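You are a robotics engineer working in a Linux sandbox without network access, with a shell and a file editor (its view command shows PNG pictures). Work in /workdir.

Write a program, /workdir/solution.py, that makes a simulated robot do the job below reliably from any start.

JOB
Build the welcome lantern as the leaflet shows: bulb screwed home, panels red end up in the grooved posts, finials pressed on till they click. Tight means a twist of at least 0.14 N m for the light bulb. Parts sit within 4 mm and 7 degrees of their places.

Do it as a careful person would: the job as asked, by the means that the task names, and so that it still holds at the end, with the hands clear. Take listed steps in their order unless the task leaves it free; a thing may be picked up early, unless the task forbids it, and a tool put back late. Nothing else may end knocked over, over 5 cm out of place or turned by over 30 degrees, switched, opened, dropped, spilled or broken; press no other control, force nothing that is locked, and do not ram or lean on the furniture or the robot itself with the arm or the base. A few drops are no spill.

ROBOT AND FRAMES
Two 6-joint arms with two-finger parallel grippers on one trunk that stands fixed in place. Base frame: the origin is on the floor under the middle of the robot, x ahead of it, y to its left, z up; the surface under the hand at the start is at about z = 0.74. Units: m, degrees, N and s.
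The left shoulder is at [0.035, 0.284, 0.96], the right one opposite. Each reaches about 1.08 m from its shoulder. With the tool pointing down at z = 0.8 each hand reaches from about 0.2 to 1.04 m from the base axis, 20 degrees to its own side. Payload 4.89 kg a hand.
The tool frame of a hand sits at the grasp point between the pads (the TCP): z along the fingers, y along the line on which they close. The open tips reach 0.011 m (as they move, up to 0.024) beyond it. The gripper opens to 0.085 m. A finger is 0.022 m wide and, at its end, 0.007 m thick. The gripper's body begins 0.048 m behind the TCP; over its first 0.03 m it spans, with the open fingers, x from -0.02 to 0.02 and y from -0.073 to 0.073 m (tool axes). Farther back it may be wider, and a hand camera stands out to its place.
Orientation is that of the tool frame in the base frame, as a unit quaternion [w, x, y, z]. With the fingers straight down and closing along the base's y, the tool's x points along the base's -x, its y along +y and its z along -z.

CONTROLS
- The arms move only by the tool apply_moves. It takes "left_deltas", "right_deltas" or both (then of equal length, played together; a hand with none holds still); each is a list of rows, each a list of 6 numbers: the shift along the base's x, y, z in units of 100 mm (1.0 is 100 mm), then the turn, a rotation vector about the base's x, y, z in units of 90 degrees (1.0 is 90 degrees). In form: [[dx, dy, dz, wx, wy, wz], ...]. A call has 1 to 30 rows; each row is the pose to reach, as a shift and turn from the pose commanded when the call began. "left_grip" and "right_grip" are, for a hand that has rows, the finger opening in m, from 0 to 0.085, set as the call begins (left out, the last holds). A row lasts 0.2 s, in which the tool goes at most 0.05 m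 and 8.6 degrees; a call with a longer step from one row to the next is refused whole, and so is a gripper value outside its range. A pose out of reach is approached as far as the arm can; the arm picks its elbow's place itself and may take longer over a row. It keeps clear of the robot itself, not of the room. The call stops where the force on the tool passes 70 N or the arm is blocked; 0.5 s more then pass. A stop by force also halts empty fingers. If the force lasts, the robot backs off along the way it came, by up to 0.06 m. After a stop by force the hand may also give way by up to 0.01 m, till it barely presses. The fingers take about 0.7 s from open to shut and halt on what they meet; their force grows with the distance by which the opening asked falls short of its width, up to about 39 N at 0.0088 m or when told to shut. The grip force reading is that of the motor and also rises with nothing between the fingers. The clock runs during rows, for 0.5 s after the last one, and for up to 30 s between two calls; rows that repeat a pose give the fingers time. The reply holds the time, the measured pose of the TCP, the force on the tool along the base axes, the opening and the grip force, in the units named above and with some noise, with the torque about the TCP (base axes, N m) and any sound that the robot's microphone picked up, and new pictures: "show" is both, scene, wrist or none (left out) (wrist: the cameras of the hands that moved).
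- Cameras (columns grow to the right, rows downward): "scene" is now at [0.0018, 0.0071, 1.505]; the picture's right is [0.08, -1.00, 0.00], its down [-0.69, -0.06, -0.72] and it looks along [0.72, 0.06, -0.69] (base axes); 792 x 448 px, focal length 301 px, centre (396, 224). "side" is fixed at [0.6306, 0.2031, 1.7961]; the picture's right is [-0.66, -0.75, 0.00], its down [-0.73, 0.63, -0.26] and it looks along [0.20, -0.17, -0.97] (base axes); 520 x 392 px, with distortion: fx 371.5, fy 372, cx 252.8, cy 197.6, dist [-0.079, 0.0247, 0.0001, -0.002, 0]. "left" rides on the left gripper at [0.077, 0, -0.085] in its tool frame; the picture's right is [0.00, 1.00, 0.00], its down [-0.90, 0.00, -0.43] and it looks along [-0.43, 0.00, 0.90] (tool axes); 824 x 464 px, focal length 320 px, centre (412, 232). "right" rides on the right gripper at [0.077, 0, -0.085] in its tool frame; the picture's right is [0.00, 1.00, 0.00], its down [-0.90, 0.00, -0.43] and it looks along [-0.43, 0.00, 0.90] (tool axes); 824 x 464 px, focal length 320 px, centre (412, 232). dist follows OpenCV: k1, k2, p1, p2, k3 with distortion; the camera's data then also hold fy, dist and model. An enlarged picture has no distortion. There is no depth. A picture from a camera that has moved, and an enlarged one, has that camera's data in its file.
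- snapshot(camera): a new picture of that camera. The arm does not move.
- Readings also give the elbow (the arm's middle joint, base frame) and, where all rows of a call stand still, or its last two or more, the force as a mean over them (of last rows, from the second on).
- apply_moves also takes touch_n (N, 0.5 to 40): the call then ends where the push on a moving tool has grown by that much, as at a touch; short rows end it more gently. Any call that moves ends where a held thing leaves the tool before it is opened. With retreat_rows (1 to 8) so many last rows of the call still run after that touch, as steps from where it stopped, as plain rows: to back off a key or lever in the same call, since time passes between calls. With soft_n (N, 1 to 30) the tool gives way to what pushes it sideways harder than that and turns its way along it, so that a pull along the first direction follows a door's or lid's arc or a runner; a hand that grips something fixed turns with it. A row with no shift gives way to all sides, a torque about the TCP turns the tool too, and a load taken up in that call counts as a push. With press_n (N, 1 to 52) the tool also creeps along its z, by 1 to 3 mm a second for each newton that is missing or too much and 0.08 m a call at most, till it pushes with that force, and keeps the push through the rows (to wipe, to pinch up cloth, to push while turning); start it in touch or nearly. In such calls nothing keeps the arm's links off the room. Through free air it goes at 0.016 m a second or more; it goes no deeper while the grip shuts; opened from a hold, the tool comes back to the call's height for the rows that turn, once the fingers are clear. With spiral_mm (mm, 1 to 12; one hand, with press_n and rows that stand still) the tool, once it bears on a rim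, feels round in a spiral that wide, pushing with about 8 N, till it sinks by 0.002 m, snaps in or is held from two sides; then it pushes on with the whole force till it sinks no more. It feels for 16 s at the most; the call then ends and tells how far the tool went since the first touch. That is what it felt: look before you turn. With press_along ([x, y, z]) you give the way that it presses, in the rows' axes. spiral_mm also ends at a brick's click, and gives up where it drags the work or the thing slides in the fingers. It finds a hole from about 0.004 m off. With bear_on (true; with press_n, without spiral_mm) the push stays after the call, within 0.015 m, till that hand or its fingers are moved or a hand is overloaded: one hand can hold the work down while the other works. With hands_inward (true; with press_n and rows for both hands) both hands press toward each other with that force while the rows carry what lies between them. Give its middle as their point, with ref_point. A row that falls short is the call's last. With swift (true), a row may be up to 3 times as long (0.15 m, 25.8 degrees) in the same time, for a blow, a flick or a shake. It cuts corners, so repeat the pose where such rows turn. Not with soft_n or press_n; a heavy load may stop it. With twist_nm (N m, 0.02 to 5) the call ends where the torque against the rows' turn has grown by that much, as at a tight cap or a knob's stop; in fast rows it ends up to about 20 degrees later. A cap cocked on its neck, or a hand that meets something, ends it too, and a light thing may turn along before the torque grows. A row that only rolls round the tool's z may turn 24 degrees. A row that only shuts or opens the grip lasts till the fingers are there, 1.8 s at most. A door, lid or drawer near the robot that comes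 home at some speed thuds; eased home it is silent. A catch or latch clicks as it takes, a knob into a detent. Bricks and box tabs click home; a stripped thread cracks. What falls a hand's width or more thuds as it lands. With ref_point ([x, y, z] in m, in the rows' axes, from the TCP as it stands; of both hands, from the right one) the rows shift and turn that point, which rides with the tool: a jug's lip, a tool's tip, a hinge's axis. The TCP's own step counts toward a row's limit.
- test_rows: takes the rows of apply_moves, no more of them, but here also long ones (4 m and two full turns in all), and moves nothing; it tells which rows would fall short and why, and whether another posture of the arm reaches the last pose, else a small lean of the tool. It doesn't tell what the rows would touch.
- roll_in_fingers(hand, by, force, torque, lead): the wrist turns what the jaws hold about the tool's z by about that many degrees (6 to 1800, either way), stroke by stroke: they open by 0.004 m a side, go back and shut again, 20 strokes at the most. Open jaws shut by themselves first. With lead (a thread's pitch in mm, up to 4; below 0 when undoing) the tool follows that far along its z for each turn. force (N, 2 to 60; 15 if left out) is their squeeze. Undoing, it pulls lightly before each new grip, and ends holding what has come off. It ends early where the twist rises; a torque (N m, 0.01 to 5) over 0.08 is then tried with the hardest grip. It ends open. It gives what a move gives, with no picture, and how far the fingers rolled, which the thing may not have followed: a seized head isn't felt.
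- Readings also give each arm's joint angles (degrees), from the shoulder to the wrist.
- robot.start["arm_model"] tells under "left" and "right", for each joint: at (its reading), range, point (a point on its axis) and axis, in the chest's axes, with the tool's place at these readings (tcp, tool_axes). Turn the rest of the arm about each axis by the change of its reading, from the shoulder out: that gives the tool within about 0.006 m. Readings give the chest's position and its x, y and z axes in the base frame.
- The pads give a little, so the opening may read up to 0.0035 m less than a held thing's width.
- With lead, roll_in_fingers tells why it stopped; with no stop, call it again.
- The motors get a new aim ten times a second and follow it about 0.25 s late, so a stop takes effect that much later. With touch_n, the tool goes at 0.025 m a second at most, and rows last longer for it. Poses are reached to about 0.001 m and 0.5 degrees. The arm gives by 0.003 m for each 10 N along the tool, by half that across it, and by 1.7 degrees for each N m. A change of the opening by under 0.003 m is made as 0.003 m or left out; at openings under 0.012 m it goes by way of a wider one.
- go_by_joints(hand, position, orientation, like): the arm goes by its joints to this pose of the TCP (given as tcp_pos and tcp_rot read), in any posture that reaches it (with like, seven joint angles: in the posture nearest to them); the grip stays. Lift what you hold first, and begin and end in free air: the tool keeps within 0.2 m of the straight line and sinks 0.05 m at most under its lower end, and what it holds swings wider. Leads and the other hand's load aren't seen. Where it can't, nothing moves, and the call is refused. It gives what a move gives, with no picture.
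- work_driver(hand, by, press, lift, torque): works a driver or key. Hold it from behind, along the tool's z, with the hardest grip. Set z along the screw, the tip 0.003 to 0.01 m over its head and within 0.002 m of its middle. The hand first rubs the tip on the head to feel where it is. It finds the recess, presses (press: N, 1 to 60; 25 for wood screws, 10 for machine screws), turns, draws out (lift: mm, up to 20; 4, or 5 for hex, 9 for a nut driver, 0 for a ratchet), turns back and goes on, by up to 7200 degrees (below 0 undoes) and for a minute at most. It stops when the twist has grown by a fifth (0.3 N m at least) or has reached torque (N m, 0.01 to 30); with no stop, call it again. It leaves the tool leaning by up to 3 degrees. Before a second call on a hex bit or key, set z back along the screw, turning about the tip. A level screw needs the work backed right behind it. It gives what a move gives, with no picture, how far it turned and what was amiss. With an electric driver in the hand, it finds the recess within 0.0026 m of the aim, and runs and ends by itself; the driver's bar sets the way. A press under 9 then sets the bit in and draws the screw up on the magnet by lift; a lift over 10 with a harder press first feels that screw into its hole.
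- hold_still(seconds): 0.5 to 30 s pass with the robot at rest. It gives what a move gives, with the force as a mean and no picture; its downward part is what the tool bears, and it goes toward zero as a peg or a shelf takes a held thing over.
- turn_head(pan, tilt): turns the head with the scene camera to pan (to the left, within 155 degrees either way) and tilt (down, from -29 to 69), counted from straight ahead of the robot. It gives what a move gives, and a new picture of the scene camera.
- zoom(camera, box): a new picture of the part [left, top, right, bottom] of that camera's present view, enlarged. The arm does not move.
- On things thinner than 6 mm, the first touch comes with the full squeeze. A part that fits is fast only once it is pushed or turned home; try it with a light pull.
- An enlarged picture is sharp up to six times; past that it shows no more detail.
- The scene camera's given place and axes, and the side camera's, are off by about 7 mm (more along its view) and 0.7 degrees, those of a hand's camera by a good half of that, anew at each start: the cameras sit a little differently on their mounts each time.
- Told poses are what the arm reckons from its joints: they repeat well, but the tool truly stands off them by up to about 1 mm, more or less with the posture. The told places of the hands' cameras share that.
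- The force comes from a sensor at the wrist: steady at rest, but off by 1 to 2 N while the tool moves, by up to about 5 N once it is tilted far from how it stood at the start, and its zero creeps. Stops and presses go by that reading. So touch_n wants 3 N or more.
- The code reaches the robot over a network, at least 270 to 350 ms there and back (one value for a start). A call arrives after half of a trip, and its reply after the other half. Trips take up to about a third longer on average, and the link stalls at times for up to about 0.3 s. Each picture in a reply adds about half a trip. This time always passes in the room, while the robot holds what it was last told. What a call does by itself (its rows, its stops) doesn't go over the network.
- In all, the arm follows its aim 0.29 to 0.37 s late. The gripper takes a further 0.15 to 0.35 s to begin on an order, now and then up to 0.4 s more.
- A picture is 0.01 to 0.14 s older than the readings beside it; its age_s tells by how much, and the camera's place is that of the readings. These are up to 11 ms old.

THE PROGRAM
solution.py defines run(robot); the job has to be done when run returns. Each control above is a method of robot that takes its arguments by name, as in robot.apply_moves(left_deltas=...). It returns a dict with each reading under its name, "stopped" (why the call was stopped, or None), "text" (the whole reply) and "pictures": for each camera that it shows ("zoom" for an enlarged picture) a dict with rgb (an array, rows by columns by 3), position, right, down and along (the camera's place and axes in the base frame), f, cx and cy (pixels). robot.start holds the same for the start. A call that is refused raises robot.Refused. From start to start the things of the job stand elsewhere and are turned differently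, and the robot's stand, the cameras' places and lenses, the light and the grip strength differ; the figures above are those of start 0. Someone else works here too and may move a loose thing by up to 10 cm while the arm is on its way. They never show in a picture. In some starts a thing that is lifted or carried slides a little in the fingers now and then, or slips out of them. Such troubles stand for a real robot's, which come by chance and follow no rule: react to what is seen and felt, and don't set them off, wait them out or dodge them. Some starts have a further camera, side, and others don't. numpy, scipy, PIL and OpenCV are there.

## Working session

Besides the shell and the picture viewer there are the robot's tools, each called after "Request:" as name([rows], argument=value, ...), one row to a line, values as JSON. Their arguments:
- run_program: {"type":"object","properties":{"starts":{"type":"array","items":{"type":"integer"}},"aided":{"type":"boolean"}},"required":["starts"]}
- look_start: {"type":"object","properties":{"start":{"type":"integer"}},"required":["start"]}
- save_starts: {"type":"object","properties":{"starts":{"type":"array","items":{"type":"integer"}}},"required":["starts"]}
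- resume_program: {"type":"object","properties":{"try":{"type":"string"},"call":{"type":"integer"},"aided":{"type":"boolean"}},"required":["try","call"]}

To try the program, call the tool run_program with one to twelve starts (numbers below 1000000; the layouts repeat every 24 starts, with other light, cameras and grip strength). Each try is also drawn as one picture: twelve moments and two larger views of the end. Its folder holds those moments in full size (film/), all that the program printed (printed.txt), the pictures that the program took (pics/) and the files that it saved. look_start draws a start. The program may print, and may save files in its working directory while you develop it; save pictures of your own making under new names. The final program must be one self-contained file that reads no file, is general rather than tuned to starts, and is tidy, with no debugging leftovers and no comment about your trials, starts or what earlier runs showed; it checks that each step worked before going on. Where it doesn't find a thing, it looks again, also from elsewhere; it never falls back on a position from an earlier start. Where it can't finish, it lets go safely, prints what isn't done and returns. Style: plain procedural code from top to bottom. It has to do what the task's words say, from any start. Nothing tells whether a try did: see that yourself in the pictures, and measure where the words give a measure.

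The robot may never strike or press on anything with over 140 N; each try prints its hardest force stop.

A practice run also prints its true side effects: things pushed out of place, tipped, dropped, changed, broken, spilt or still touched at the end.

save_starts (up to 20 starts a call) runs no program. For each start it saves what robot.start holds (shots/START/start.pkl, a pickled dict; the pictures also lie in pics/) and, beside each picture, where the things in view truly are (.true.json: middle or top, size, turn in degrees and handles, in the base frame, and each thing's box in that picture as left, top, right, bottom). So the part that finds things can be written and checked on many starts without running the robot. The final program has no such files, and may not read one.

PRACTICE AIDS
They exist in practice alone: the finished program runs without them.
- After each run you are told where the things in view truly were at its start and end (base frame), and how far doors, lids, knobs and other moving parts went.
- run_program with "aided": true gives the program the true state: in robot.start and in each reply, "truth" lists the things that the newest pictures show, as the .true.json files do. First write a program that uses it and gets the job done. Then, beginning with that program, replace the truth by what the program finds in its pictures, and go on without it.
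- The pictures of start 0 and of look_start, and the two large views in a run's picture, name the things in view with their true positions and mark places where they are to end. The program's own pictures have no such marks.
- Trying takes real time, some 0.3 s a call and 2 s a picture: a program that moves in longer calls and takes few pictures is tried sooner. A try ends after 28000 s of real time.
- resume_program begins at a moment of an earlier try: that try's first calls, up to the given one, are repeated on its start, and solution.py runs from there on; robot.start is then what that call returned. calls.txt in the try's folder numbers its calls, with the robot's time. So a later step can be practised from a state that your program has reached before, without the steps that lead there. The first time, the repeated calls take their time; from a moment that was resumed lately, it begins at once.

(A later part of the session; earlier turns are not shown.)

```bash
cd /workdir && cat dev/p5_handling.py
```

```text
# ---------------------------------------------------------------- choosing grips

STANDOFF = shift(z=-0.045)
SPINS = [turn(Z, a) for a in range(0, 360, 15)]
QUARTERS = [turn(Z, a) for a in range(0, 360, 90)]
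# Round parts: the point that the pads take. Others: all such points, as poses with z toward the hand, and their costs.
GRIP_POINT = {"base": (0, 0, 0.016), "ring": (0, 0, 0.007), "bulb": (0, 0, 0), "finial": (0, 0, 0.016)}
HOLDS = {
    "post": [(shift(z=-depth) @ Q, 25 * (depth - 0.02)) for depth in (0.02, 0.045, 0.07, 0.1) for Q in QUARTERS],
    "panel": [(shift(z=-0.064) @ turn(Y, a) @ shift(x, 0, half - 0.012) @ Q, 25 * abs(x))
              for a, half in ((0, 0.064), (90, 0.049), (180, 0.064), (270, 0.049))
              for x in (0, -0.025, 0.025) for Q in QUARTERS[::2]],
    "frame": [(R @ shift(x, -0.0585, -0.004) @ Q, 25 * abs(x))
              for R in QUARTERS for x in (0, -0.018, 0.018) for Q in QUARTERS[::2]],
}
# How far the fingers may reach below the point that they take, and how far the tool may lean.
UNDERREACH = {"base": 0.012, "ring": 0.005, "bulb": 0.013, "post": 0.008, "panel": 0.012, "frame": 0.0032,
              "finial": 0.0078}
STEEPEST = {"post": 92, "panel": 98}
# How far a part is lifted to come free, and how high over its place it is lined up.
LIFT = {"post": 0.025, "panel": 0.03}
HOVER = {"ring": 0.038, "bulb": 0.02, "post": 0.027, "panel": 0.156, "frame": 0.03, "finial": 0.021}
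# How far from its final height a part may be when it counts as put in.
SEATED = {"ring": 0.004, "bulb": 0.005, "post": 0.004, "panel": 0.004, "frame": 0.004, "finial": 0.007}
# Where a part is aimed, beside its measured place, in one attempt after the other.
AIMS = [(0, 0), (0, 0), (0.0008, 0), (0, 0.0008), (-0.0008, 0), (0, -0.0008), (0, 0)]
# For each place in the lantern, the poses in which a part may sit there, in the base's own frame.
PLACES = {
    "ring": [SPINS],
    "bulb": [[shift(z=0.068) @ S for S in SPINS]],
    "post": [[Q @ shift(-0.055, -0.055, 0.13)] for Q in QUARTERS],
    "panel": [[Q @ shift(0, -0.055, 0.128) @ S for S in QUARTERS[::2]] for Q in QUARTERS],
    "frame": [[shift(z=0.138) @ Q for Q in QUARTERS]],
    "finial": [[Q @ shift(-0.055, -0.055, 0.138) @ S for S in SPINS] for Q in QUARTERS],
}


def gap_for(name):
    return WIDTH[kind_of(name)] + (0.014 if kind_of(name) in ("finial", "post") else 0.02)


def grips_for(name, T, askew=False):
    """Tool poses that hold the part at T, and a cost for each. With askew it may sit slanted or off centre."""
    kind = kind_of(name)
    tilts = np.arange(-120, 121, 7.5) if kind == "post" else np.arange(-60, 61, 7.5)
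    if kind in HOLDS:
        choices = [(T @ H @ pointing(0, tilt), cost + min(abs(tilt) / 60, 1) ** 2)
                   for H, cost in HOLDS[kind] for tilt in tilts]
    else:
        point, axis = apply(T, GRIP_POINT[kind]), T[:3, 2]
        along = heading(axis) if 20 < lean(T) < 160 else 0
        choices = [at(point, pointing(along + yaw, tilt)) for yaw in range(0, 360, 15) for tilt in tilts]
        limit = {"finial": 1.1, "bulb": 0.5, "ring": 0.35}.get(kind, 0.1) if askew else 0.1
        offsets = lattice((0, -0.006, 0.006), [0], (0, -0.005)) if askew else [(0, 0, 0)]
        choices = [(G @ shift(*offset), 2 * slant + (0.7 < slant < 0.99) + 200 * np.linalg.norm(offset))
                   for G in choices if (slant := abs(G[:3, 1] @ axis)) < limit for offset in offsets]
    grips, costs = map(np.array, zip(*choices))
    lowest = 0.011 * (abs(grips[:, 2, 0]) + abs(grips[:, 2, 2]))
    raised = np.maximum(lowest - np.minimum(UNDERREACH[kind], grips[:, 2, 3] - TABLE - 0.003), 0)
    grips[:, :3, 3] += raised[:, None] * unit(Z - grips[:, 2:3, 1] * grips[:, :3, 1])
    grips = grips @ shift(z=0.011 - fingertip(WIDTH[kind] - 0.002))
    if kind in ("bulb", "finial") and lean(T) > 30:
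        costs = costs + ((grips @ turn(Y, -38))[:, :3, 2] @ T[:3, 2]) ** 4
    for G in bad_grips:
        alike = (np.linalg.norm(grips[:, :3, 3] - G[:3, 3], axis=1) < 0.012) & (grips[:, :3, 2] @ G[:3, 2] > 0.98)
        costs = costs + 1.5 * (alike & (abs(grips[:, :3, 1] @ G[:3, 1]) > 0.9))
    body = gripper_balls(gap_for(name))
    body = body[body[:, 2] < -0.04]
    clear = (distance_to(placed(grips, body[:, :3]), name, T) - body[:, 3]).min(1) > 0.002
    return grips[clear], costs[clear]


def strain(hand, T, steepest=62):
    """How awkward tool poses are for the arm; infinite where they are out of its reach."""
    Q = posture(hand, T)
    stretch, swing, roll = np.hypot(Q[:, 1], Q[:, 2]), np.degrees(Q[:, 4]), np.degrees(Q[:, 5])
    tilt = lean(np.reshape(T, (-1, 4, 4)) @ DOWN)
    cost = (tilt / 45) ** 2 + (np.maximum(stretch - 0.76, 0) / 0.045) ** 2 + (swing / 70) ** 4 + (roll / 170) ** 4
    cost += 2 * rise(SIDE[hand] * swing, 50, 56)
    return np.where(within_reach(Q) & (tilt < steepest), cost, np.inf)


def crowding(hand, T, width, ignore):
    """A cost for how close the open hand comes to things at these poses, on its way in and on its way up."""
    room = np.ones(len(T))
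    for U in (T, T @ shift(z=-0.022), T @ STANDOFF, shift(z=0.015) @ T):
        left = room > 0.0008
        gaps = clearance(hand, posture(hand, U[left]), width, ignore, grazing=True, other=parked(OTHER[hand]))
        room[left] = np.minimum(room[left], gaps)
    return np.where(room > 0.0008, (np.maximum(0.009 - room, 0) / 0.004) ** 2, np.inf)


def awkwardness(hand, T, width, ignore, steepest=62):
    """Strain and crowding together."""
    costs = strain(hand, T, steepest)
    costs[np.isfinite(costs)] += crowding(hand, T[np.isfinite(costs)], width, ignore)
    return costs


def choose(name, goals, hover, askew=False, hands=tuple(SIDE)):
    """The best hand, grip and goal (its index) for taking a part to one of the goals, given as (pose, cost)."""
    if not goals:
        return None
    kind, best = kind_of(name), (np.inf, None)
    poses, extra = map(np.array, zip(*goals))
    for hand in hands:
        # A part may have turned a little in the fingers, so the tool may lean more once it is held.
        steepest = STEEPEST.get(kind, 72 if hand in held else 62)
        if hand in held:
            grips, costs, T = tool(hand)[None], np.zeros(1), tool(hand) @ held[hand][1]
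        else:
            T = things[name]
            grips, costs = grips_for(name, T, askew)
            costs = costs + sum(weight * strain(hand, poses, steepest) for weight, poses in (
                (1, grips), (0.05, grips @ STANDOFF), (0.05, shift(z=LIFT.get(kind, 0.015)) @ grips)))
            costs += 2 * max(-SIDE[hand] * T[1, 3], 0)
            grips, costs = grips[costs < np.inf], costs[costs < np.inf]
            if len(grips):
                costs += crowding(hand, grips, gap_for(name), [name, "spacer"] if kind == "frame" else [name])
        cheapest = np.argsort(costs)[:min(np.isfinite(costs).sum(), 400)]
        grips, costs = grips[cheapest], costs[cheapest]
        if not len(grips):
            continue
        ends = (poses[None] @ inv(T) @ grips[:, None]).reshape(-1, 4, 4)
        total = (costs[:, None] + extra).ravel() + sum(strain(hand, shift(z=z) @ ends, steepest) for z in (0, hover)) / 2
        order = np.argsort(total)
        for batch in np.array_split(order[:min(np.isfinite(total).sum(), 2000)], 10):
            if len(batch) and total[batch[0]] < best[0]:
                ignore = [name, "base"] if kind == "ring" else [name]
                cost = total[batch] + crowding(hand, ends[batch], gap_for(name), ignore)
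                if cost.min() < best[0]:
                    k = batch[cost.argmin()]
                    best = (cost.min(), (hand, grips[k // len(poses)], k % len(poses)))
    return best[1]


# ---------------------------------------------------------------- picking up and putting down

def pick_up(hand, name, grip):
    """From the standoff: closes the fingers on the part and lifts it."""
    kind = kind_of(name)
    near = grip @ shift(z=-0.02)
    touched = straight(hand, near, 0.008, touch_n=6)
    if not touched:
        settle(hand, near)
        touched = straight(hand, grip, 0.004, touch_n=6)
    if touched: log('   touched', (inv(grip) @ tool(hand))[:3, 3].round(4), force(hand)) #D
    if touched and apart(tool(hand), grip)[0] < 0.0035:
        touched = straight(hand, shift(z=0.0015) @ tool(hand))
    if not touched:
        set_grip(hand, 0)
    log('   closed on', name, opening(hand), now[hand + '_grip_force'], force(hand), 'off', (inv(grip) @ tool(hand))[:3, 3].round(4)); now['t grip'] = now['t'] #D
    if touched or not 0.6 * WIDTH[kind] < opening(hand) < WIDTH[kind] + (0.008 if kind == "finial" else 0.002):
        bad_grips.append(grip)
        set_grip(hand, gap_for(name))
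        straight(hand, grip @ STANDOFF)
        raise Trouble(f"the fingers did not close on the {kind}")
    T = things.pop(name)
    now.update({"taken from": T, "held width": WIDTH[kind]})
    held[hand] = (name, shift(*(inv(tool(hand)) @ grip)[:3, 3] * [1, 0, 1]) @ inv(grip) @ T)
    straight(hand, shift(z=LIFT.get(kind, 0.015)) @ tool(hand), 0.006)


def nearer_hand(name):
    return min(SIDE, key=lambda hand: np.linalg.norm(things[name][:3, 3] - shoulder(hand)))


def take(name, goals, hover, askew=False):
    """Goes to a part, measures it and picks it up. Returns the hand, or None if no grip leads to a goal."""
    plan = choose(name, goals(), hover, askew)
    hand = plan[0] if plan else nearer_hand(name)
    for _ in SIDE:
        views = inspect(hand, name)
        if name == "bulb" and things[name][2, 3] < TABLE + 0.005:
            raise Trouble("the bulb stands on its head, where it cannot be taken safely")
        plan = choose(name, goals(), hover, askew, [hand]) or choose(name, goals(), hover, askew, [OTHER[hand]])
        if plan is None or plan[0] == hand:
            break
        hand = plan[0]
    if plan is None:
        return None
    park(OTHER[hand])
    travel(hand, plan[1] @ STANDOFF, gap_for(name))
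    views.append(take_picture(hand, extent(name, things[name])))
    examine(name, views)
    grip = min(grips_for(name, things[name], askew)[0], key=lambda G: np.dot(apart(G, plan[1]), (1, 0.002)))
    log('   grip', name, hand, fmt(grip @ DOWN), np.round(apart(grip, plan[1]), 4)) #D
    distance, angle = apart(grip, plan[1])
    if distance > 0.012 or angle > 15:
        raise Trouble(f"the {kind_of(name)} has moved")
    straight(hand, grip @ STANDOFF)
    pick_up(hand, name, grip)
    return hand


def let_go(hand):
    name, grip = held.pop(hand)
    things[name] = tool(hand) @ grip
    set_grip(hand, gap_for(name))
    straight(hand, tool(hand) @ STANDOFF, 0.008)


def lower(hand, goal):
    """Lowers the hand till it touches; returns how far above the goal that is."""
    if tool(hand)[2, 3] - goal[2, 3] > 0.035:
        if straight(hand, shift(z=0.01) @ goal, 0.005, rest=0, touch_n=5):
            return tool(hand)[2, 3] - goal[2, 3]
    straight(hand, shift(z=-0.004) @ goal, 0.002, touch_n=4)
    return tool(hand)[2, 3] - goal[2, 3]


def free_spots(name, near, room):
    """Places on the table with that much room round them, nearest to the given point first."""
    grid = np.array([(x, y, TABLE + 0.01) for x in np.arange(0.58, 0.9, 0.01) for y in np.arange(-0.6, 0.61, 0.01)])
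    grid = grid[(inland(grid) > (0.07 if name == "base" else 0.11)) & (distance_to_things(grid, [name]) > room)]
    return sorted(grid * [1, 1, 0] + TABLE * Z, key=lambda p: np.linalg.norm(p[:2] - near[:2]))


def set_down(hand, goals, leeway=1.0):
    """Puts what the hand holds at one of the goals, unless it touches down higher than the leeway allows."""
    name = held[hand][0]
    plan = choose(name, goals, 0.015, hands=[hand])
    if plan is None:
        raise Trouble(f"there is no place to put the {kind_of(name)} down")
    P = goals[plan[2]][0]
    above = shift(z=0.025 if name == "base" else 0.015) @ P @ inv(held[hand][1])
    travel(hand, above)
    left = lower(hand, P @ inv(held[hand][1]))
    log('   set down', name, fmt(P), 'left', round(left, 4)) #D
    if left > leeway:
        straight(hand, shift(z=0.01) @ above, 0.006)
        raise Trouble(f"something lies under the {kind_of(name)}")
    let_go(hand)
    things[name] = P


def open_places(name, rest, avoid):
    """Goals at which a part rests in the open, away from the points to avoid, its top toward the nearer shoulder."""
    kind, goals = kind_of(name), []
    rolls = QUARTERS[::2] if lean(rest) == 0 or kind == "panel" else QUARTERS if kind == "post" else SPINS
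    for hand in SIDE:
        spots = free_spots(name, np.array([0.7, 0.3 * SIDE[hand]]), 0.1 if kind in HOLDS else 0.06)
        for spot in itertools.islice((p for p in spots if np.linalg.norm(avoid - p, axis=1).min() > 0.06), 1):
            facing = heading(shoulder(hand) - spot)
            goals += [(shift(*spot) @ turn(Z, facing + a) @ rest @ S, bool(lean(rest)) * (a / 35) ** 2)
                      for a in range(-90, 91, 15) for S in rolls]
    return goals


def caught_in_frame(name):
    """Whether a small part lies in the window of the loose frame."""
    if name not in small_loose_parts() or "frame" not in things or "frame" in mounted:
        return False
    x, y, z = middle(name, inv(things["frame"]) @ things[name])
    return max(abs(x), abs(y)) < 0.045 and z < 0.012


def lay_aside(name, avoid):
    """Lays a loose part in the open. If it cannot be taken, it is freed from the frame or pushed toward the open."""
    rests = {"frame": RESTING["frame"][1:], "finial": RESTING["finial"]}.get(kind_of(name), RESTING[kind_of(name)][:1])
    goals = [goal for rest in rests for goal in open_places(name, rest, avoid)]
    hand = take(name, lambda: goals, 0.015, askew=True)
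    if hand is not None:
        set_down(hand, goals)
    elif caught_in_frame(name):
        lay_aside("frame", avoid)
    else:
        shove(name)


def put_back(hand):
    """Puts a held part where it came from, or in the open. A post does not go back into its narrow hole."""
    name = held[hand][0]
    kind, lantern = kind_of(name), extent("base", now["base was"])
    bad_grips.append(now["taken from"] @ inv(held[hand][1]))
    standing = shift(z=-extent(name, UPRIGHT)[:, 2].min())
    goals = [(P, cost + 10) for P, cost in open_places(name, standing, lantern)]
    if lean(RESTING[kind][0]):
        goals += [(P, cost + 3) for P, cost in open_places(name, RESTING[kind][0], lantern)]
    set_down(hand, goals + [(now["taken from"], 0)] * (kind != "post"))


def free_places(kind):
    taken = {slot for name, (slot, _) in mounted.items() if kind_of(name) == kind}
    return [(slot, T) for slot, poses in enumerate(PLACES[kind]) if slot not in taken for T in poses]


def bring_over(hand, places):
    """Brings the held part over the place, of those given as (pose, cost), that suits its seat in the fingers best."""
    name, grip = held[hand]
    kind = kind_of(name)
    park(OTHER[hand])
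    goals = [(things["base"] @ T, cost) for T, cost in places]
    slack = shift(z=0.0035 if kind == "finial" else 0)
    stay = [np.dot(apart(shift(z=HOVER[kind]) @ P, tool(hand) @ grip), (1, 0.001)) < 0.06 for P, _ in goals]
    plan = choose(name, [(slack @ P, cost - 2 * close) for (P, cost), close in zip(goals, stay)], HOVER[kind], hands=[hand])
    if plan is None:
        raise Trouble(f"the {kind} cannot be brought to its place")
    travel(hand, shift(z=HOVER[kind]) @ goals[plan[2]][0] @ inv(grip))
    return places[plan[2]][0]


def insert(hand, places):
    """Brings the held part to one of these places in the lantern and lets it go there."""
    name = held[hand][0]
    kind = kind_of(name)
    above = shift(z=HOVER[kind])
    place = bring_over(hand, places)
    for x, y in AIMS:
        for moves in range(3):
            if apart(tool(OTHER[hand]), parked(OTHER[hand]))[0] < 0.02:
                watch(hand)
            measure_held(hand)
            aim = shift(x, y) @ things["base"] @ place @ inv(held[hand][1])
            distance, angle = apart(tool(hand), above @ aim)
            if distance < 0.005 and angle < 3 * (1 + moves):
                break
            place = bring_over(hand, places)
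        else:
            continue
        for _ in range(2):
            try:
                straight(hand, above @ aim, 0.005)
                settle(hand, above @ aim)
                left = lower(hand, aim)
                break
            except InTheWay:
                straight(hand, above @ aim, 0.005)
                park(OTHER[hand])
                left = 1
        log('   lowered', name, 'left', round(left, 4), force(hand), 'side', ((tool(hand)[:3, 3] - aim[:3, 3]) * 1000).round(1)) #D
        if left < (0.006 if kind == "finial" else 0.003):
            let_go(hand)
            things[name] = shift(z=max(-left, 0)) @ things[name]
            return
        straight(hand, above @ aim, 0.005)
    raise Trouble(f"the {kind} does not go into its place")


def seat_of(name):
    """The free place in the lantern in which the part sits, as (slot, pose in the base's frame), or None."""
    kind = kind_of(name)
    for slot, place in free_places(kind):
        offset, angle = difference(things["base"] @ place, things[name])
        if np.linalg.norm(offset[:2]) < 0.003 and abs(offset[2]) < SEATED[kind] and np.linalg.norm(angle) < 9:
            return slot, place
    return None


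def check_standing(hand, name):
    """Looks whether a part is where it was let go."""
    points = extent(name, things[name])
    views = [take_picture(h, points) for h in SIDE if h == hand or apart(tool(h), parked(h))[0] > 0.02]
    for view in views:
        del view["around"][name]
    fits = [refine(name, things[name], [view], UPRIGHT, (0.001, 0.001, 0.0005, 1, 1, 1), (10, 6, 3, 3)) for view in views]
    for view, fit in zip(views, fits): note('seated ' + name, view['hand'], view, [(name, fit[0])], fit[1]) #D
    T, share = max(fits, key=lambda fit: fit[1])
    if share < 0.5 or apart(T, things[name])[0] > 0.004:
        del things[name]
        raise Trouble(f"the {kind_of(name)} does not sit in its place")


def note_if_seated(name):
    """Counts the part as mounted if it sits in a free place of the lantern."""
    seat = seat_of(name)
    if seat:
        mounted[name] = seat
        place_base(things["base"])
    return bool(seat)


def mount(name):
    """Puts a part into the lantern. Where no grip leads there, it is first put where it can be taken better."""
    kind = kind_of(name)
    lantern = extent("base", things["base"])
    if tries[name] > 3 and caught_in_frame(name):
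        return lay_aside("frame", lantern)
    if seat_of(name):
        inspect(nearer_hand(name), name)
        if note_if_seated(name):
            return
    places, stopgaps = [(T, 0) for _, T in free_places(kind)], []
    if kind == "post":
        # The far corners come first, so that no post has to be carried over another.
        places = [(T, 15 * (0.7 - apart(things["base"] @ T, things["post rack"])[0])) for T, _ in places]
        # If need be a post goes in with its grooves wrong, to be taken anew and turned.
        stopgaps = [(T @ Q, cost + 4) for T, cost in places for Q in QUARTERS[1:]]
    aims = places + stopgaps * int(lean(things[name]) > 15)
    hand = take(name, lambda: [(things["base"] @ T, cost) for T, cost in aims], HOVER[kind])
    if hand is None:
        return rescue_panel(name) if kind == "panel" else lay_aside(name, lantern)
    insert(hand, places + stopgaps)
    check_standing(hand, name)
    note_if_seated(name)
```

```bash
cd /workdir && cat dev/p7_job.py
```

```text
# ---------------------------------------------------------------- the steps of the job

ORDER = ("ring", "bulb", "post", "panel", "frame", "finial")
BUILDING_SPOT = np.array([0.71, 0.0])


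def tool_over(point, name, width, beyond, tilts=(0,)):
    """The hand and the pose, as upright as may be, that put a point so far beyond the TCP at this place on a part."""
    best = (np.inf, None, None)
    poses = np.array([at(point, pointing(yaw, tilt)) for yaw in range(-90, 91, 15) for tilt in tilts]) @ shift(z=-beyond)
    for hand in SIDE:
        costs = awkwardness(hand, poses, width, [name]) + strain(hand, shift(z=0.04) @ poses) + lean(poses @ DOWN) / 3
        if costs.min() < best[0]:
            best = (costs.min(), hand, poses[costs.argmin()])
    if best[1] is None:
        raise Trouble(f"the {kind_of(name)} is out of reach")
    park(OTHER[best[1]])
    return best[1:]


def find_base_again(hand):
    """Measures the base after it was handled, which may have turned it."""
    B = things["base"]
    view = look_from_elsewhere(hand, "base", B, [])
    B, share = best_fit("base", [turn_about(B, a) for a in sorted(range(-32, 33, 4), key=abs)], [view], UPRIGHT,
                        (0.01, 0.01, 0, 0, 0, 5), (X, Y), 0.012)
    note('base again', hand, view, [('base', B)], share) #D
    if share < 0.55:
        del things["base"]
        raise Trouble("the base is not where it was seen")
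    place_base(B)


def bring_base_near():
    """Sets the base where both hands reach all round the lantern."""
    small = {name: things.pop(name) for name in small_loose_parts()}
    spots = free_spots("base", BUILDING_SPOT, 0.12)
    things.update(small)
    if not spots or farthest(spots[0]) > farthest(things["base"][:3, 3]) - 0.02:
        return

    def in_the_way(name):
        return name not in things or np.linalg.norm((middle(name, things[name]) - spots[0])[:2]) < 0.135

    for name in filter(in_the_way, small):
        lay_aside(name, spots[0] + lattice(*[np.linspace(-0.11, 0.11, 5)] * 2, [0]))
    if any(map(in_the_way, small)):
        raise Trouble("the spot for the base may not be clear yet")
    goals = [(at(spots[0] + 0.03 * Z, things["base"]), 0)]
    hand = take("base", lambda: goals, 0.025)
    if hand is not None:
        set_down(hand, goals, 0.006)
        find_base_again(hand)


def farthest(point):
    return max(np.linalg.norm((point - shoulder(hand))[:2]) for hand in SIDE)


def bulb_height(hand):
    """How far the middle of the globe is above the base."""
    T = things["bulb"]
    view = look_from_elsewhere(hand, "bulb", T, [], SLANTED)
    seat = mounted.pop("bulb")
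    place_base(things["base"])
    B, _ = fit_base(dict(view, around={}), 0.003)
    T, _ = best_fit("bulb", [B @ shift(z=0.062)], [dict(view, around={"base": B})], UPRIGHT,
                    (0.0003, 0.0003, 0.005, 0, 0, 0), (Z, 0 * Z), 0.008)
    note('bulb height', hand, view, [('bulb', T)], _); log('   bulb height', T[2, 3] - B[2, 3]) #D
    mounted["bulb"] = seat
    place_base(things["base"])
    return T[2, 3] - B[2, 3]


def tighten_bulb():
    """Screws the bulb in till it is tight, and looks whether it has gone down all the way."""
    hand, G = tool_over(things["bulb"][:3, 3], "bulb", 0.06, 0.004)
    travel(hand, shift(z=0.045) @ G, 0.06)
    straight(hand, shift(z=0.02) @ G)
    settle(hand, shift(z=0.02) @ G)
    stopped = straight(hand, G, 0.004, touch_n=6)
    for _ in range(5):
        stopped = stopped or call("roll_in_fingers", hand=hand, by=600, force=15, torque=0.22, lead=2.8)["stopped"]
    log('   screwed', stopped, G[2, 3] - tool(hand)[2, 3]) #D
    straight(hand, shift(z=0.05) @ tool(hand), grip=0.06)
    find_base_again(hand)
    height = bulb_height(hand)
    mounted["bulb"] = (0, shift(z=height))
    place_base(things["base"])
    if "hold nothing" in (stopped or ""):
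        del mounted["bulb"], things["bulb"]
        place_base(things["base"])
    if "torque asked for" not in (stopped or "") or height > 0.0635:
        raise Trouble("the bulb is not screwed home")


def press_finial(name):
    """Presses a finial with the shut fingertips, harder and harder, till it clicks."""
    hand, G = tool_over(things[name][:3, 3] + 0.025 * Z, name, 0, fingertip(0), (0, 7, 14, 21))
    travel(hand, shift(z=0.03) @ G, 0)
    set_grip(hand, 0)
    now["clicked"] = False
    high = lower(hand, G)
    for push in (12, 20, 28, 36, 44, 52, 52):
        if now["clicked"] or not -0.003 < high < 0.007:
            break
        play(hand, [tool(hand)] * 4, press_n=push, press_along=[0, 0, -1])
    log('   pressed', name, 'first touch', round(high, 4), 'push', push, 'now', round(tool(hand)[2, 3] - G[2, 3], 4), now['clicked']) #D
    home = now["clicked"] or -0.003 < high < 0.007 and tool(hand)[2, 3] - G[2, 3] < 0.0008
    # The first rise is partly used up in taking the push off the arm.
    for _ in range(2):
        straight(hand, shift(z=0.03) @ G, 0.006)
    if not home:
        del mounted[name], things[name]
        place_base(things["base"])
        raise Trouble("a finial did not click")


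def get_to_know_the_table():
    """Finds the large things, calibrates both hands' cameras on the base, and then finds everything."""
    views = look_round(tries["survey"] > 1)
    things.clear()
    locate(views, NAMES[:5])
    for hand in SIDE:
        calibrate(hand)
    B = things["base"]
    things.clear()
    locate(views, NAMES)
    place_base(B if apart(B, things["base"])[0] < 0.01 else things["base"])


def look_again():
    """Finds what is lost, and what may have been pushed."""
    views = look_round(True)
    for name in [name for name in LARGE_THINGS if name in things and name not in mounted]:
        things[name], share = best_fit(name, [things[name]], views, UPRIGHT, (0.003, 0.003, 0, 0, 0, 3), (X, Y), 0.006)
        log('  still there?', name, fmt(things[name]), round(share, 2)) #D
        if share < 0.62:
            del things[name]
    lost = [name for name in NAMES if name not in things and kind_of(name) in PLACES and name not in mounted]
    for name in small_loose_parts():
        del things[name]
    if "base" not in things:
        for name in mounted:
            things.pop(name, None)
        locate(views, ["base"])
        done.discard("base")
    place_base(min((things["base"] @ Q for Q in QUARTERS), key=lambda B: apart(B, now["base was"])[1]))
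    locate(views, NAMES, lost)


def next_step(last):
    """The next thing to do, as (title, function, arguments); None when all is done."""
    if "survey" not in done:
        return "survey", get_to_know_the_table, ()
    search = "search", look_again, ()
    if "base" not in things or last == "trouble" or last != "search" and any(name not in things for name in NAMES):
        return search
    if "base" not in done and not mounted and farthest(things["base"][:3, 3]) > 0.79 and tries["base"] < 8:
        return "base", bring_base_near, ()
    for kind in ORDER:
        now["turn"] = kind
        names = [name for name in NAMES if kind_of(name) == kind]
        for name in names:
            if name in mounted and f"{name} fast" not in done and kind in ("bulb", "finial"):
                return (f"{name} fast", tighten_bulb, ()) if kind == "bulb" else (f"{name} fast", press_finial, (name,))
        loose = [name for name in names if name in things and name not in mounted]
        if loose:
            name = min(loose, key=lambda name: (not seat_of(name), tries[name] // 4))
            return name, mount, (name,)
        if any(name not in things for name in names):
            return search
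    return None


def feel_along(hand, goal):
    """A gentle straight move that goes as far as it can."""
    with contextlib.suppress(Trouble):
        straight(hand, goal, 0.006, touch_n=5 if hand in held else 10)


def back_off(hand):
    """Draws the hand back along its fingers; where it would catch on something that way, also aside, or not at all."""
    def room(goal):
        way = np.array([T] + between(T, goal, 0.005))
        return min(clearance(hand, posture(hand, way), opening(hand), grazing=True).min().round(3), 0.003)

    T = tool(hand)
    goals = [shift(*aside) @ T @ STANDOFF for aside in (0.01 * Z, *circle(0.03, 0.01, n=8))]
    feel_along(hand, max(goals + [T], key=room))


def come_clear():
    """Puts back what a hand holds, or else lowers it onto what is under it, and draws both hands away."""
    for hand in SIDE:
        if hand not in held and opening(hand) < 0.08 and tool(hand)[2, 3] < TABLE + 0.35:
            back_off(hand)
    for hand, (name, _) in list(held.items()):
        with contextlib.suppress(Trouble):
            park(OTHER[hand])
            put_back(hand)
        if hand in held:
            feel_along(hand, shift(z=-0.25) @ tool(hand))
        if hand in held:
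            with contextlib.suppress(Trouble):
                let_go(hand)
            del things[name]
    for hand in SIDE:
        try:
            park(hand)
        except Trouble:
            back_off(hand)


def run(robot):
    """Takes the steps in the leaflet's order. After a trouble it comes clear, looks round anew and tries again."""
    now.update(robot.start, robot=robot, table=shift(0.45, 0, TABLE))
    if RESUME: load_state(robot, RESUME) #D
    title = None
    while (step := next_step(title)) and tries[step[0]] < (30 if step[0] == "search" else 12):
        title, action, arguments = step
        tries[title] += 1
        log('=====', title, now['t']) #D
        try:
            action(*arguments)
            done.add(title)
        except (Trouble, LookupError, ValueError) as trouble:
            if not isinstance(trouble, Trouble): log(__import__("traceback").format_exc()) #D
            print(f"{title}: {trouble}")
            log('TROUBLE', title, trouble); call('zoom', camera='scene', box=[236, 90, 556, 290]) #D
            come_clear()
            title = "trouble"
    come_clear()
    call('zoom', camera='scene', box=[296, 140, 496, 280]) #D
    undone = [name for name in NAMES if kind_of(name) in ORDER
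              and (name not in mounted or kind_of(name) in ("bulb", "finial") and f"{name} fast" not in done)]
    print("Not done: " + ", ".join(undone) if undone else "The lantern is built.")
```

```bash
cd /workdir && cat dev/p3_looking.py
```

```text
# ---------------------------------------------------------------- looking at one thing

UPRIGHT = np.eye(4)
STEEP, SLANTED = ((-13, 0), (10, 0)), ((25, 0), (38, 0))
# How each kind rests on the table, at heading zero; the usual way comes first (the frame lies on a spacer).
RESTING = {
    "base": [shift(z=0.03)],
    "ring": [UPRIGHT, shift(-0.007, 0, 0.026) @ turn(Y, 90)],
    "bulb": [shift(z=height) @ turn(Y, a) for height, a in ((0.0205, 72), (0.02, 80), (0.0205, 100), (-0.0075, 180))],
    "post": [shift(0.065, 0, 0.01) @ turn(Y, 90)],
    "panel": [shift(0.064, 0, 0.002) @ turn(Y, 90) @ turn(Z, 90)],
    "frame": [shift(z=0.022), shift(z=0.008)],
    "finial": [shift(-0.012, 0, 0.0083) @ turn(Y, 84), UPRIGHT],
    "post rack": [UPRIGHT],
    "panel rack": [UPRIGHT],
    "leaflet": [turn(Y, 29)],
}
# Parts that may roll every way between the pads, and the height on their axis at which they are held.
BELLY = {"bulb": 0, "finial": 0.0142}


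def extent(name, T):
    return bulk_balls(name, T)[:, :3]


def middle(name, T):
    return apply(T, BULK[kind_of(name)][0][0])


def viewpoints(hand, point, distance, slants):
    """The hand's camera in all free places from which it faces the point; slants are (tilt, roll) of the tool."""
    for far in (distance, 1.3 * distance, 1.7 * distance):
        back = shift(0.233 * far - 0.077, 0, 0.085 - 0.972 * far)
        poses = np.array([at(point, pointing(yaw, tilt)) @ turn(Z, roll) @ back
                          for tilt, roll in slants for yaw in range(-170, 180, 20)])
        poses = poses[within_reach(posture(hand, poses), ARM_SPAN - 0.01)]
        if len(poses):
            poses = poses[clearance(hand, posture(hand, poses), 0.085) > 0.03]
        if len(poses) > 2:
            break
    if not len(poses):
        raise Trouble("there is no place to look from")
    return [camera_at(hand, T) for T in poses]


def in_sight(camera, name, T):
    """The share of the part's outline that the camera would see."""
    return len(outline(camera, name, T, 40)[0]) / 40


def look_from_elsewhere(hand, name, T, views, slants=STEEP + SLANTED, margin=0.015):
    """A picture of the part from the viewpoint close at hand that adds most to the views taken so far."""
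    point, points = middle(name, T), extent(name, T)
    faces = {"post": [0, 1], "panel": [1]}.get(kind_of(name))

    def merit(camera):
        sight = unit(camera["told"][:3, 3] - point)
        change = [min(np.linalg.norm(sight - unit(v["told"][:3, 3] - point)), 0.6)
                  + min(apart(camera["tool"], v["tool"])[1], 90) / 250 for v in views]
        sides = min(*abs(sight @ T[:3, faces]), 0.5) if faces and views else 0
        return (min(change, default=3 * sight[2]) + 2 * sides + in_sight(camera, name, T)
                - apart(camera["tool"], tool(hand))[1] / 600)

    cameras = viewpoints(hand, point, 0.2 + np.ptp(points, axis=0).max() / 2, slants)
    travel(hand, max(cameras, key=merit)["tool"], 0.085)
    return take_picture(hand, points, margin)


def calibrate(hand):
    """Finds how the hand's camera really sits on its mount, from pictures of the base at differing slants."""
    park(OTHER[hand])
    views, B = [], things["base"]
    for slant in ((0, 0), (35, 0), (30, 90), (35, 180), (30, -90), (20, 0)):
        try:
            view = look_from_elsewhere(hand, "base", B, views, [slant], 0.02)
        except Trouble:
            continue
        sight = unit(B[:3, 3] - view["pose"][:3, 3])
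        guesses = [shift(*sight * d) @ turn_about(B, a) for a in (0, -3, 3, -6, 6) for d in np.arange(-0.024, 0.025, 0.006)]
        view["base"], share = best_fit("base", guesses, [view], UPRIGHT, (0.02, 0.02, 0.02, 1, 1, 8), (X, Y), 0.025)
        log('  cal view', hand, round(share, 2)) #D
        if share > 0.6:
            views.append(view)
    if len(views) < 4:
        raise Trouble("the base is not where it was seen")

    def posed(values):
        error = nudge(values[:6])
        return ({"base": turn_about(shift(*values[6:8]) @ B, values[8])},
                [dict(view, pose=view["told"] @ error) for view in views])

    spread = np.array([0.008] * 3 + [0.4] * 3 + [0.02, 0.02, 5])

    def misses(x):
        poses, cameras = posed(x * spread)
        return np.concatenate([x] + [(project(camera, extent("base", poses["base"])[::9])
                                      - project(view, extent("base", view["base"])[::9])).ravel()
                                     for camera, view in zip(cameras, views)])

    first = least_squares(misses, np.zeros(9), loss="soft_l1").x * spread
    values, shares = adjust(["base"], views, lambda v: posed(first + v), spread / 3, (5, 3, 3))
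    log('calibrated', hand, len(views), (first + values).round(4).tolist(), shares) #D
    if shares["base"] < 0.65:
        raise Trouble("the pictures of the base do not agree")
    mount_error[hand] = nudge((first + values)[:6])
    things.update(posed(first + values)[0])


def turn_about(T, degrees, point=None):
    """T, turned about the upright through the point (its own origin if none is given)."""
    point = T[:3, 3] if point is None else point
    return shift(*point) @ turn(Z, degrees) @ shift(*-point) @ T


def lookalikes(name, T, askew=False):
    """Poses that colours hardly tell from T: a panel's lean, an upturned bulb, a post's ends and, with askew, its roll."""
    kind = kind_of(name)
    if kind == "panel" and lean(T) < 9:
        return [at(T[:3, 3], turn(Z, heading(T[:3, 0])) @ turn(X, a)) for a in (0, -2.7, 2.7, -5.4, 5.4)]
    if kind == "bulb":
        return [T, shift(*T[:2, 3], TABLE) @ RESTING[kind][-1]]
    if kind != "post":
        return [T]
    ends = [UPRIGHT] if lean(T) < 10 else [UPRIGHT, shift(z=-0.065) @ turn(X, 180) @ shift(z=0.065)]
    return [T @ U @ turn(Z, a) for U in ends for a in range(0, 90, 18 if askew else 90)]


def read_ends(name, T, views):
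    """The post's pose, turned end for end if its tenon and pin fit the pictures better that way."""
    def share(U):
        cameras = [dict(view, around=dict(view["around"], **{name: U})) for view in views]
        return refine("post ends", U, cameras, UPRIGHT, [0.0005] * 3 + [0] * 3, (4, 3))[1]

    if lean(T) > 10: log('      ends', [round(share(U), 2) for U in lookalikes(name, T)]) #D
    return max(lookalikes(name, T), key=share)


def groove_marks(view, name, T):
    """For each of the post's four sides, how much darker its middle is than its flanks; nan where it is not seen."""
    marks = np.full(4, np.nan)
    view = dict(view, around=dict(view["around"], **{name: T}))
    for side in range(4):
        S = T @ turn(Z, 90 * side)
        rows = np.array([[apply(S, (0.01, y, z)) for z in np.linspace(-0.105, -0.008, 16)]
                         for y in (-0.0063, 0.0063, -0.0018, -0.0006, 0.0006, 0.0018)])
        pixels = project(view, rows)
        seen = ((pixels > 2) & (pixels < view["size"] - 2)).all((0, 2))
        seen &= ~hidden(view, rows.reshape(-1, 3)).reshape(6, -1).any(0)
        sight = unit(view["pose"][:3, 3] - rows[0, 8]) @ S[:3, :3]
        if sight[0] > max(0.2, 0.5 * abs(sight[1])) and seen.sum() > 3:
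            tones = np.log(sample(view["tone"], pixels).sum(2)[:, seen])
            marks[side] = np.median(tones[:2].min(0) - tones[2:], axis=1).max()
    return marks


def read_grooves(name, T, views):
    """The post's pose, turned so that its x and y axes point out of the grooves; and whether that is clear."""
    marks = np.array([groove_marks(view, name, T) for view in views])
    said = np.nan_to_num(np.clip((marks - 0.17) / 0.14, -1, 1)).sum(0)
    x, y = said[0] - said[2], said[1] - said[3]
    log('      grooves', marks.round(2).tolist(), round(x, 2), round(y, 2)) #D
    return T @ turn(Z, heading(np.where([x < 0, y < 0], -1, 1)) - 45), min(abs(x), abs(y)) > 0.6


def overlaps_mounted(name, T):
    """Whether a loose part at T would share its room with a like part in the lantern: then that one was seen instead."""
    centre, half = BULK[kind_of(name)][0]
    core = apply(T, centre + lattice(*[(-h, 0, h) for h in np.maximum(np.subtract(half, 0.02), 0)]))
    return any((distance_to(core, other, things[other]) < 0.004).mean() > 0.25
               for other in mounted if kind_of(other) == kind_of(name))


def examine(name, views):
    """Measures a loose part anew from all of these views. Tells whether they leave no doubt about its pose."""
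    kind, T = kind_of(name), things[name]
    guesses = [turn_about(U, a, middle(name, T)) for U in lookalikes(name, T) for a in (0, -5, 5)]
    if kind in ("finial", "bulb") and len(views) < 3:
        guesses += [turn_about(T, a, middle(name, T)) for a in range(12, 360, 12)]
        spot = shift(*middle(name, T)[:2], TABLE)
        guesses += [spot @ turn(Z, a) @ R for R in RESTING[kind] for a in range(0, 360 if round(lean(R)) % 180 else 1, 12)]
    starts = likely_poses(name, guesses, views, (X, Y), 0.012, 5)
    T, share = max((refine(name, U, views, UPRIGHT, (0.004, 0.004, 0, 0, 0, 6), (12, 7, 4, 3, 3)) for U in starts),
                   key=lambda fit: fit[1])
    sure = len(views) > 1
    if sure:
        tried = [(T, (5, 3, 3))] + [(U, (16, 11, 7, 5, 3, 3)) for U in starts[:3]]
        U, better = max((refine(name, U, views, UPRIGHT, [0.004] * 3 + [12] * 3, radii) for U, radii in tried),
                        key=lambda fit: fit[1])
        T = U if better > share + 0.04 else T
        if kind == "post":
            T, sure = read_grooves(name, read_ends(name, T, views), views)
        share = refine(name, T, views[-1:], UPRIGHT, [0.0005] * 3 + [0] * 3, (4, 3))[1]
    note('examine ' + name, views[-1]['hand'], views[-1], [(name, T)], share) #D
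    if share < (0.5 if sure else 0.25) or overlaps_mounted(name, T):
        doubted.append((name, things.pop(name)))
        raise Trouble(f"the {kind} is not where it was seen")
    things[name] = T
    return sure


def inspect(hand, name):
    """Looks at a loose part from above and from aside, and at a post till its grooves are clear."""
    park(OTHER[hand])
    views = []
    for _ in range(4):
        views.append(look_from_elsewhere(hand, name, things[name], views))
        if examine(name, views):
            return views
    raise Trouble("the grooves of a post cannot be made out")


def watch(hand):
    """Brings the other hand's camera to where it sees the held part, as far as may be along the line of the grip."""
    name, grip = held[hand]
    T = tool(hand) @ grip
    point = (middle(name, T) + things["base"][:3, 3] + 0.05 * Z) / 2

    def merit(camera):
        sight = unit(camera["told"][:3, 3] - middle(name, T))
        squarely = min(abs(sight @ tool(hand)[:3, 1]), 0.4 if kind_of(name) in ("finial", "ring") else 0.7)
        return (squarely + 1.5 * in_sight(camera, name, T) + 0.7 * in_sight(camera, "base", things["base"])
                - 0.1 * strain(OTHER[hand], camera["tool"])[0] - apart(camera["tool"], tool(OTHER[hand]))[1] / 900)

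    cameras = viewpoints(OTHER[hand], point, 0.37, ((32, 0), (44, 0), (56, 0)))
    with contextlib.suppress(InTheWay):
        travel(OTHER[hand], max(cameras, key=merit)["tool"], 0.085)


def fit_base(view, span=0.005):
    B = things["base"]
    return best_fit("base", [turn_about(B, a) for a in (0, -1.5, 1.5)], [view], UPRIGHT,
                    (0.003, 0.003, 0.001, 0, 0, 2), (X, Y), span, 2)


def onto_pin(B, finial, views):
    """The lantern's pose, shifted by as much as the pin under the held finial stands off its place."""
    place = min((B @ poses[0] for poses in PLACES["finial"]), key=lambda T: apart(T, finial)[0])
    views = [dict(view, around={"finial": finial, "frame": B @ mounted["frame"][1]}) for view in views]
    pin, share = best_fit("pin", [place], views, UPRIGHT, (0.0015, 0.0015, 0.0003, 0, 0, 0), (X, Y), 0.002, 1)
    log('    pin', (difference(place, pin)[0] * 1000).round(1), round(share, 2)); now['pin'] = pin #D
    return shift(*difference(place, pin)[0][:2]) @ B if share > 0.4 else B


def fit_held(hand, views):
    """From pictures of the held part and of the lantern by both cameras: the poses of both, and how well they fit."""
    name, grip = held[hand]
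    F = tool(hand)
    (theirs, their_share), (own, own_share) = fit_base(views[2]), fit_base(views[3])
    # The held part may hide so much of the lantern from its own hand's camera that this fit tells nothing.
    own_share *= in_sight(views[3], "base", own) > 0.11
    offset = own[:3, 3] - theirs[:3, 3]
    if min(their_share, own_share) < 0.5 or np.linalg.norm(offset) > 0.004:
        own, offset = own if own_share > their_share else theirs, np.zeros(3)
    B = at(own[:3, 3] * [1, 1, 0] + things["base"][2, 3] * Z, own)

    def cameras(change):
        return [dict(view, pose=shift(*(offset + change) * (view["hand"] != hand)) @ view["pose"],
                     around=dict(view["around"], base=B)) for view in views]

    pivot = F @ shift(z=0.012)
    seats_in_hand, spread = [grip], [0.003, 0.0005, 0.003, 0.5, 3, 0.7]
    if kind_of(name) in BELLY:
        belly, sideways = shift(z=BELLY[kind_of(name)]), unit(np.cross(grip[1, :3], Z))
        seats_in_hand = [grip @ belly @ turn(sideways, a) @ inv(belly) for a in (0, -5, 5, -10, 10, -15, 15)]
        spread = [0.003, 0.001, 0.003, 3, 3, 3]
    if kind_of(name) in ("post", "panel"):
        seats_in_hand = [inv(F) @ shift(z=-slid) @ F @ grip for slid in (0, 0.015, 0.03)]
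    guesses = [pivot @ turn(Y, a) @ inv(pivot) @ F @ G for a in sorted(range(-36, 37, 3), key=abs) for G in seats_in_hand]
    found, _ = best_fit(name, guesses, cameras(0)[:2], F, spread, (F[:3, 0], F[:3, 2]), 0.009, 3 + len(guesses) // 40)

    def posed(values):
        return ({"base": turn_about(shift(*values[6:8]) @ B, values[8]),
                 name: pivot @ nudge(values[:6]) @ inv(pivot) @ found}, cameras(values[9:]))

    values, shares = adjust(["base", name], views, posed, spread + [0.001, 0.001, 1] + [0.0008] * 3, (5, 3, 3))
    poses, cameras = posed(values)
    now['fit'] = (cameras, (offset + values[9:]) * 1000, own_share, their_share) #D
    if kind_of(name) == "finial":
        poses["base"] = onto_pin(poses["base"], poses[name], cameras[:2])
    return poses, shares


def measure_held(hand):
    """Measures, with both hands' cameras, how the part sits in the fingers and where the lantern stands."""
    name, grip = held[hand]
    lantern = np.vstack([extent(part, things[part]) for part in ["base", *mounted]])
    views = [take_picture(h, points) for points in (extent(name, tool(hand) @ grip), lantern) for h in (OTHER[hand], hand)]
    poses, shares = fit_held(hand, views)
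    for camera in now['fit'][0][1:]: show(dict(camera, around=dict(camera['around'], **poses)), poses.items(), 'held ' + name) #D
    note('held ' + name, OTHER[hand], now['fit'][0][0], [(n, poses[n]) for n in (name, 'base')], shares[name]) #D
    d, w = difference(grip, inv(tool(hand)) @ poses[name]); log('    in-hand', (d * 1000).round(1), w.round(1), 'base', (difference(things['base'], poses['base'])[0] * 1000).round(1)[:2], 'cam', now['fit'][1].round(1), 'share %.2f' % shares['base']) #D
    if shares["base"] < 0.45:
        raise Trouble("the base is not where it was seen")
    place_base(poses["base"])
    if shares[name] > 0.45:
        held[hand] = (name, inv(tool(hand)) @ poses[name])
```

```bash
cd /workdir && cat dev/sim.py | head -80; cat dev/par.sh; cat dev/t61.py | head -60; cat dev/e15.py; ls runs/063_start245 | head -20; cat runs/063_start245/printed.txt
```

```text
# planning-only simulator: perfect knowledge, no pictures
exec(open('/workdir/dev/off.py').read())
import time
LOG=[]
def log(*a): LOG.append(' '.join(map(str,a)))
def note(*a): pass
def call(control, **a):
    now['text']=''; now['t']=now.get('t',0)+1; stopped=None
    if control=='apply_moves':
        for h in SIDE:
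            if h+'_deltas' in a:
                r=np.array(a[h+'_deltas'][-1]); T=tool(h); w=opening(h)
                if h+'_grip' in a:
                    w=a[h+'_grip']
                    if w==0 and now.get('aim'): w=WIDTH[kind_of(now['aim'])]
                settool(h, at(T[:3,3]+r[:3]/10, turn(r[3:]*90)@T), w)
                if not within_reach(posture(h,tool(h)),0.817)[0]: log('UNREACH',h,fmt(tool(h)@DOWN)); now['bad']=now.get('bad',0)+1
        if 'press_n' in a: now['clicked']=True
    if control=='roll_in_fingers': stopped='torque asked for'
    return {'stopped':stopped,'text':''}
for h in SIDE: now[h+'_force']=[0,0,0]; now[h+'_grip_force']=0
now['ncall']=0; now['stopped']=None
def save_state(tag): pass
def take_picture(hand, points=None, margin=0): return camera_at(hand, tool(hand), opening(hand))
def examine(name, views): now['aim']=name; return len(views)>1
def read_grooves(name, T, views): return T, True
def measure_held(hand): pass
def find_base_again(hand):
    look_from_elsewhere(hand,'base',things['base'],[]); place_base(things['base'])
def bulb_height(hand):
    look_from_elsewhere(hand, "bulb", things['bulb'], [], SLANTED); return 0.0606
def lower(hand, goal): straight(hand, goal); return 0.0
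def check_standing(hand, name): pass
def look_again(): raise RuntimeError('lost')
LAY=pickle.load(open('/workdir/dev/layouts.pkl','rb'))
def setup(k, seed=None):
    tries.clear(); bad_grips.clear(); things.clear(); mounted.clear(); held.clear(); LOG.clear(); now['bad']=0; now['t']=0
    T,now['table'],now['table top']=LAY[k]; things.update({n:U.copy() for n,U in T.items()}); place_base(things['base'])
    for h in SIDE: settool(h,parked(h))
    if seed is not None:
        rng=np.random.default_rng(seed)
        for n in small_loose_parts(): del things[n]
        for n in ['ring','bulb']+['finial %d'%i for i in (1,2,3,4)]: scatter(n,rng)
def scatter(n,rng,box=((.61,-.45),(1.04,.33)),room=0.025,rest=None):
    things.pop(n,None)
    while True:
        R=RESTING[kind_of(n)][int(n=='finial 3')] if rest is None else rest
        U=shift(*rng.uniform(*box),TABLE)@turn(Z,rng.uniform(0,360))@R
        P=extent(n,U)
        if distance_to_things(P).min()>room and inland(P).min()>.02 and np.hypot(*U[:2,3])<1.06: things[n]=U; return
def go(until=None):
    done.clear(); done.add('survey'); out=[]
    while (step:=next_step(None)) and len(out)<2:
        title,action,args=step
        if title==until: break
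        tries[title]+=1
        if tries[title]>5: out.append(title+' loops'); break
        log('=====',title); where=fmt(things[title]) if title in things else ''
        try: action(*args); done.add(title)
        except Trouble as e:
            out.append(f'{title} {where}: {e}'); come_clear()
    return out
if __name__=='__main__':
    for a in sys.argv[1:]:
        k,seed=(list(map(int,a.split(':')))+[None])[:2]
        t0=time.time(); setup(k,seed); out=go()
        print(a,out or 'ok','aside',[l.split('(')[0].split('down')[1].strip() for l in LOG if 'set down' in l],'unreach',now['bad'],'%.0fs'%(time.time()-t0),flush=True)
#!/bin/bash
# usage: dev/par.sh script.py args...  (splits args over two processes)
s=$1; shift; a=(); b=(); i=0
for x in "$@"; do if (( i % 2 )); then b+=($x); else a+=($x); fi; i=$((i+1)); done
export OMP_NUM_THREADS=1
python3 $s "${a[@]}" > /tmp/a.txt 2>&1 & python3 $s "${b[@]}" > /tmp/b.txt 2>&1; wait; cat /tmp/a.txt /tmp/b.txt
# audit of every row of every move in the planning simulator; also raises troubles at the standoff now and then
_name=__name__; __name__='x'
exec(open('/workdir/dev/sim.py').read())
_call=call; TIGHT={}
def call(control, **a):
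    if control=='apply_moves':
        for h in SIDE:
            if h+'_deltas' in a:
                T=tool(h); P=[T]+[at(T[:3,3]+np.array(r[:3])/10, turn(np.array(r[3:])*90)@T) for r in a[h+'_deltas']]
                P=np.array([U for A,B in zip(P,P[1:]) for U in between(A,B,.005)])
                w=a.get(h+'_grip',opening(h)); balls=gripper_balls(round(w,4))
                C=placed(P,balls[:,:3]); who=[f.name for f in __import__('traceback').extract_stack()][-5:-2]
                for n,U in things.items():
                    if n==now.get('aim') and 'travel' not in who or n=='spacer' and now.get('aim')=='frame': continue
                    if np.linalg.norm(P[:,:3,3]-U[:3,3],axis=1).min()>.4: continue
                    d=(distance_to(C,n,U)-balls[:,3]).min()
                    if d<0.0005: key=(now.get('aim'),n,'/'.join(who)); TIGHT[key]=min(TIGHT.get(key,1),round(float(d)*1000,1))
    return _call(control,**a)
_examine=examine
def examine(name,views):
    r=_examine(name,views)
    if len(views)==3 and tries[name]==1 and kind_of(name)=='finial' and 'frame' in mounted: raise Moved()
    return r
class Moved(Exception): pass
_mount=mount
def mount(name):
    try: _mount(name)
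    except Moved: come_clear()
if os.environ.get('OLD'):
    def crowding(hand, T, width, ignore):
        room = np.min([clearance(hand, posture(hand, U), width, ignore, grazing=True, other=parked(OTHER[hand])) for U in (T, T @ shift(z=-0.025))], 0)
        return np.where(room > 0.0008, (np.maximum(0.009 - room, 0) / 0.004) ** 2, np.inf)
def shove(name): raise Trouble('needs a shove')
for a in sys.argv[1:]:
    k,seed=(list(map(int,a.split(':')))+[None])[:2]
    t0=time.time(); TIGHT.clear(); setup(k,seed); out=go()
    print(a,out or 'ok','aside',[l.split('(')[0].split('down')[1].strip() for l in LOG if 'set down' in l],now['bad'] or '','%.0fs'%(time.time()-t0),TIGHT or '',flush=True)
# practice: the fingers are opened on purpose somewhere in a carry
DROP = {'panel': 0.4, 'post': 0.25, 'frame': 0.3, 'bulb': 0.25, 'ring': 0.3, 'finial': 0.3}
_play, _pick_up = play, pick_up
def pick_up(hand, name, grip):
    rng = now.setdefault('rng', np.random.default_rng(int(now['robot'].start['left_tcp_pos'][0] * 1e4) + int(now['robot'].start['right_tcp_pos'][1] * -1e4)))
    first = name not in now.setdefault('had', set()); now['had'].add(name)
    now['doom'] = int(rng.integers(6, 36)) if first and rng.random() < DROP.get(kind_of(name), 0) else None
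    _pick_up(hand, name, grip)
def play(hand, poses, grip=None, **options):
    k = now.get('doom')
    if hand not in held or k is None or 'touch_n' in options or len(poses) < 4:
        if 'touch_n' in options and hand in held: now['doom'] = None
        return _play(hand, poses, grip, **options)
    if k >= len(poses) - 1:
        now['doom'] = max(k - len(poses), 1); return _play(hand, poses, grip, **options)
    _play(hand, poses[:k], grip); now['doom'] = None
    name, g = held.pop(hand); log('DROPPED', name, 'at', fmt(tool(hand) @ g))
    _play(hand, poses[k:k + 4], opening(hand) + 0.012)
    raise Trouble(f'the {kind_of(name)} was dropped for practice')
calls.txt
film
film.png
pics
printed.txt
solution.py
post 1: the post slipped out of the fingers
post 1: the post is not where it was seen
post 1: the grooves of a post cannot be made out
post 1: the grooves of a post cannot be made out
post 1: the grooves of a post cannot be made out
post 1: the grooves of a post cannot be made out
Not done: frame, panel 1, panel 2, panel 3, panel 4, post 1, finial 1, finial 2, finial 3, finial 4
```

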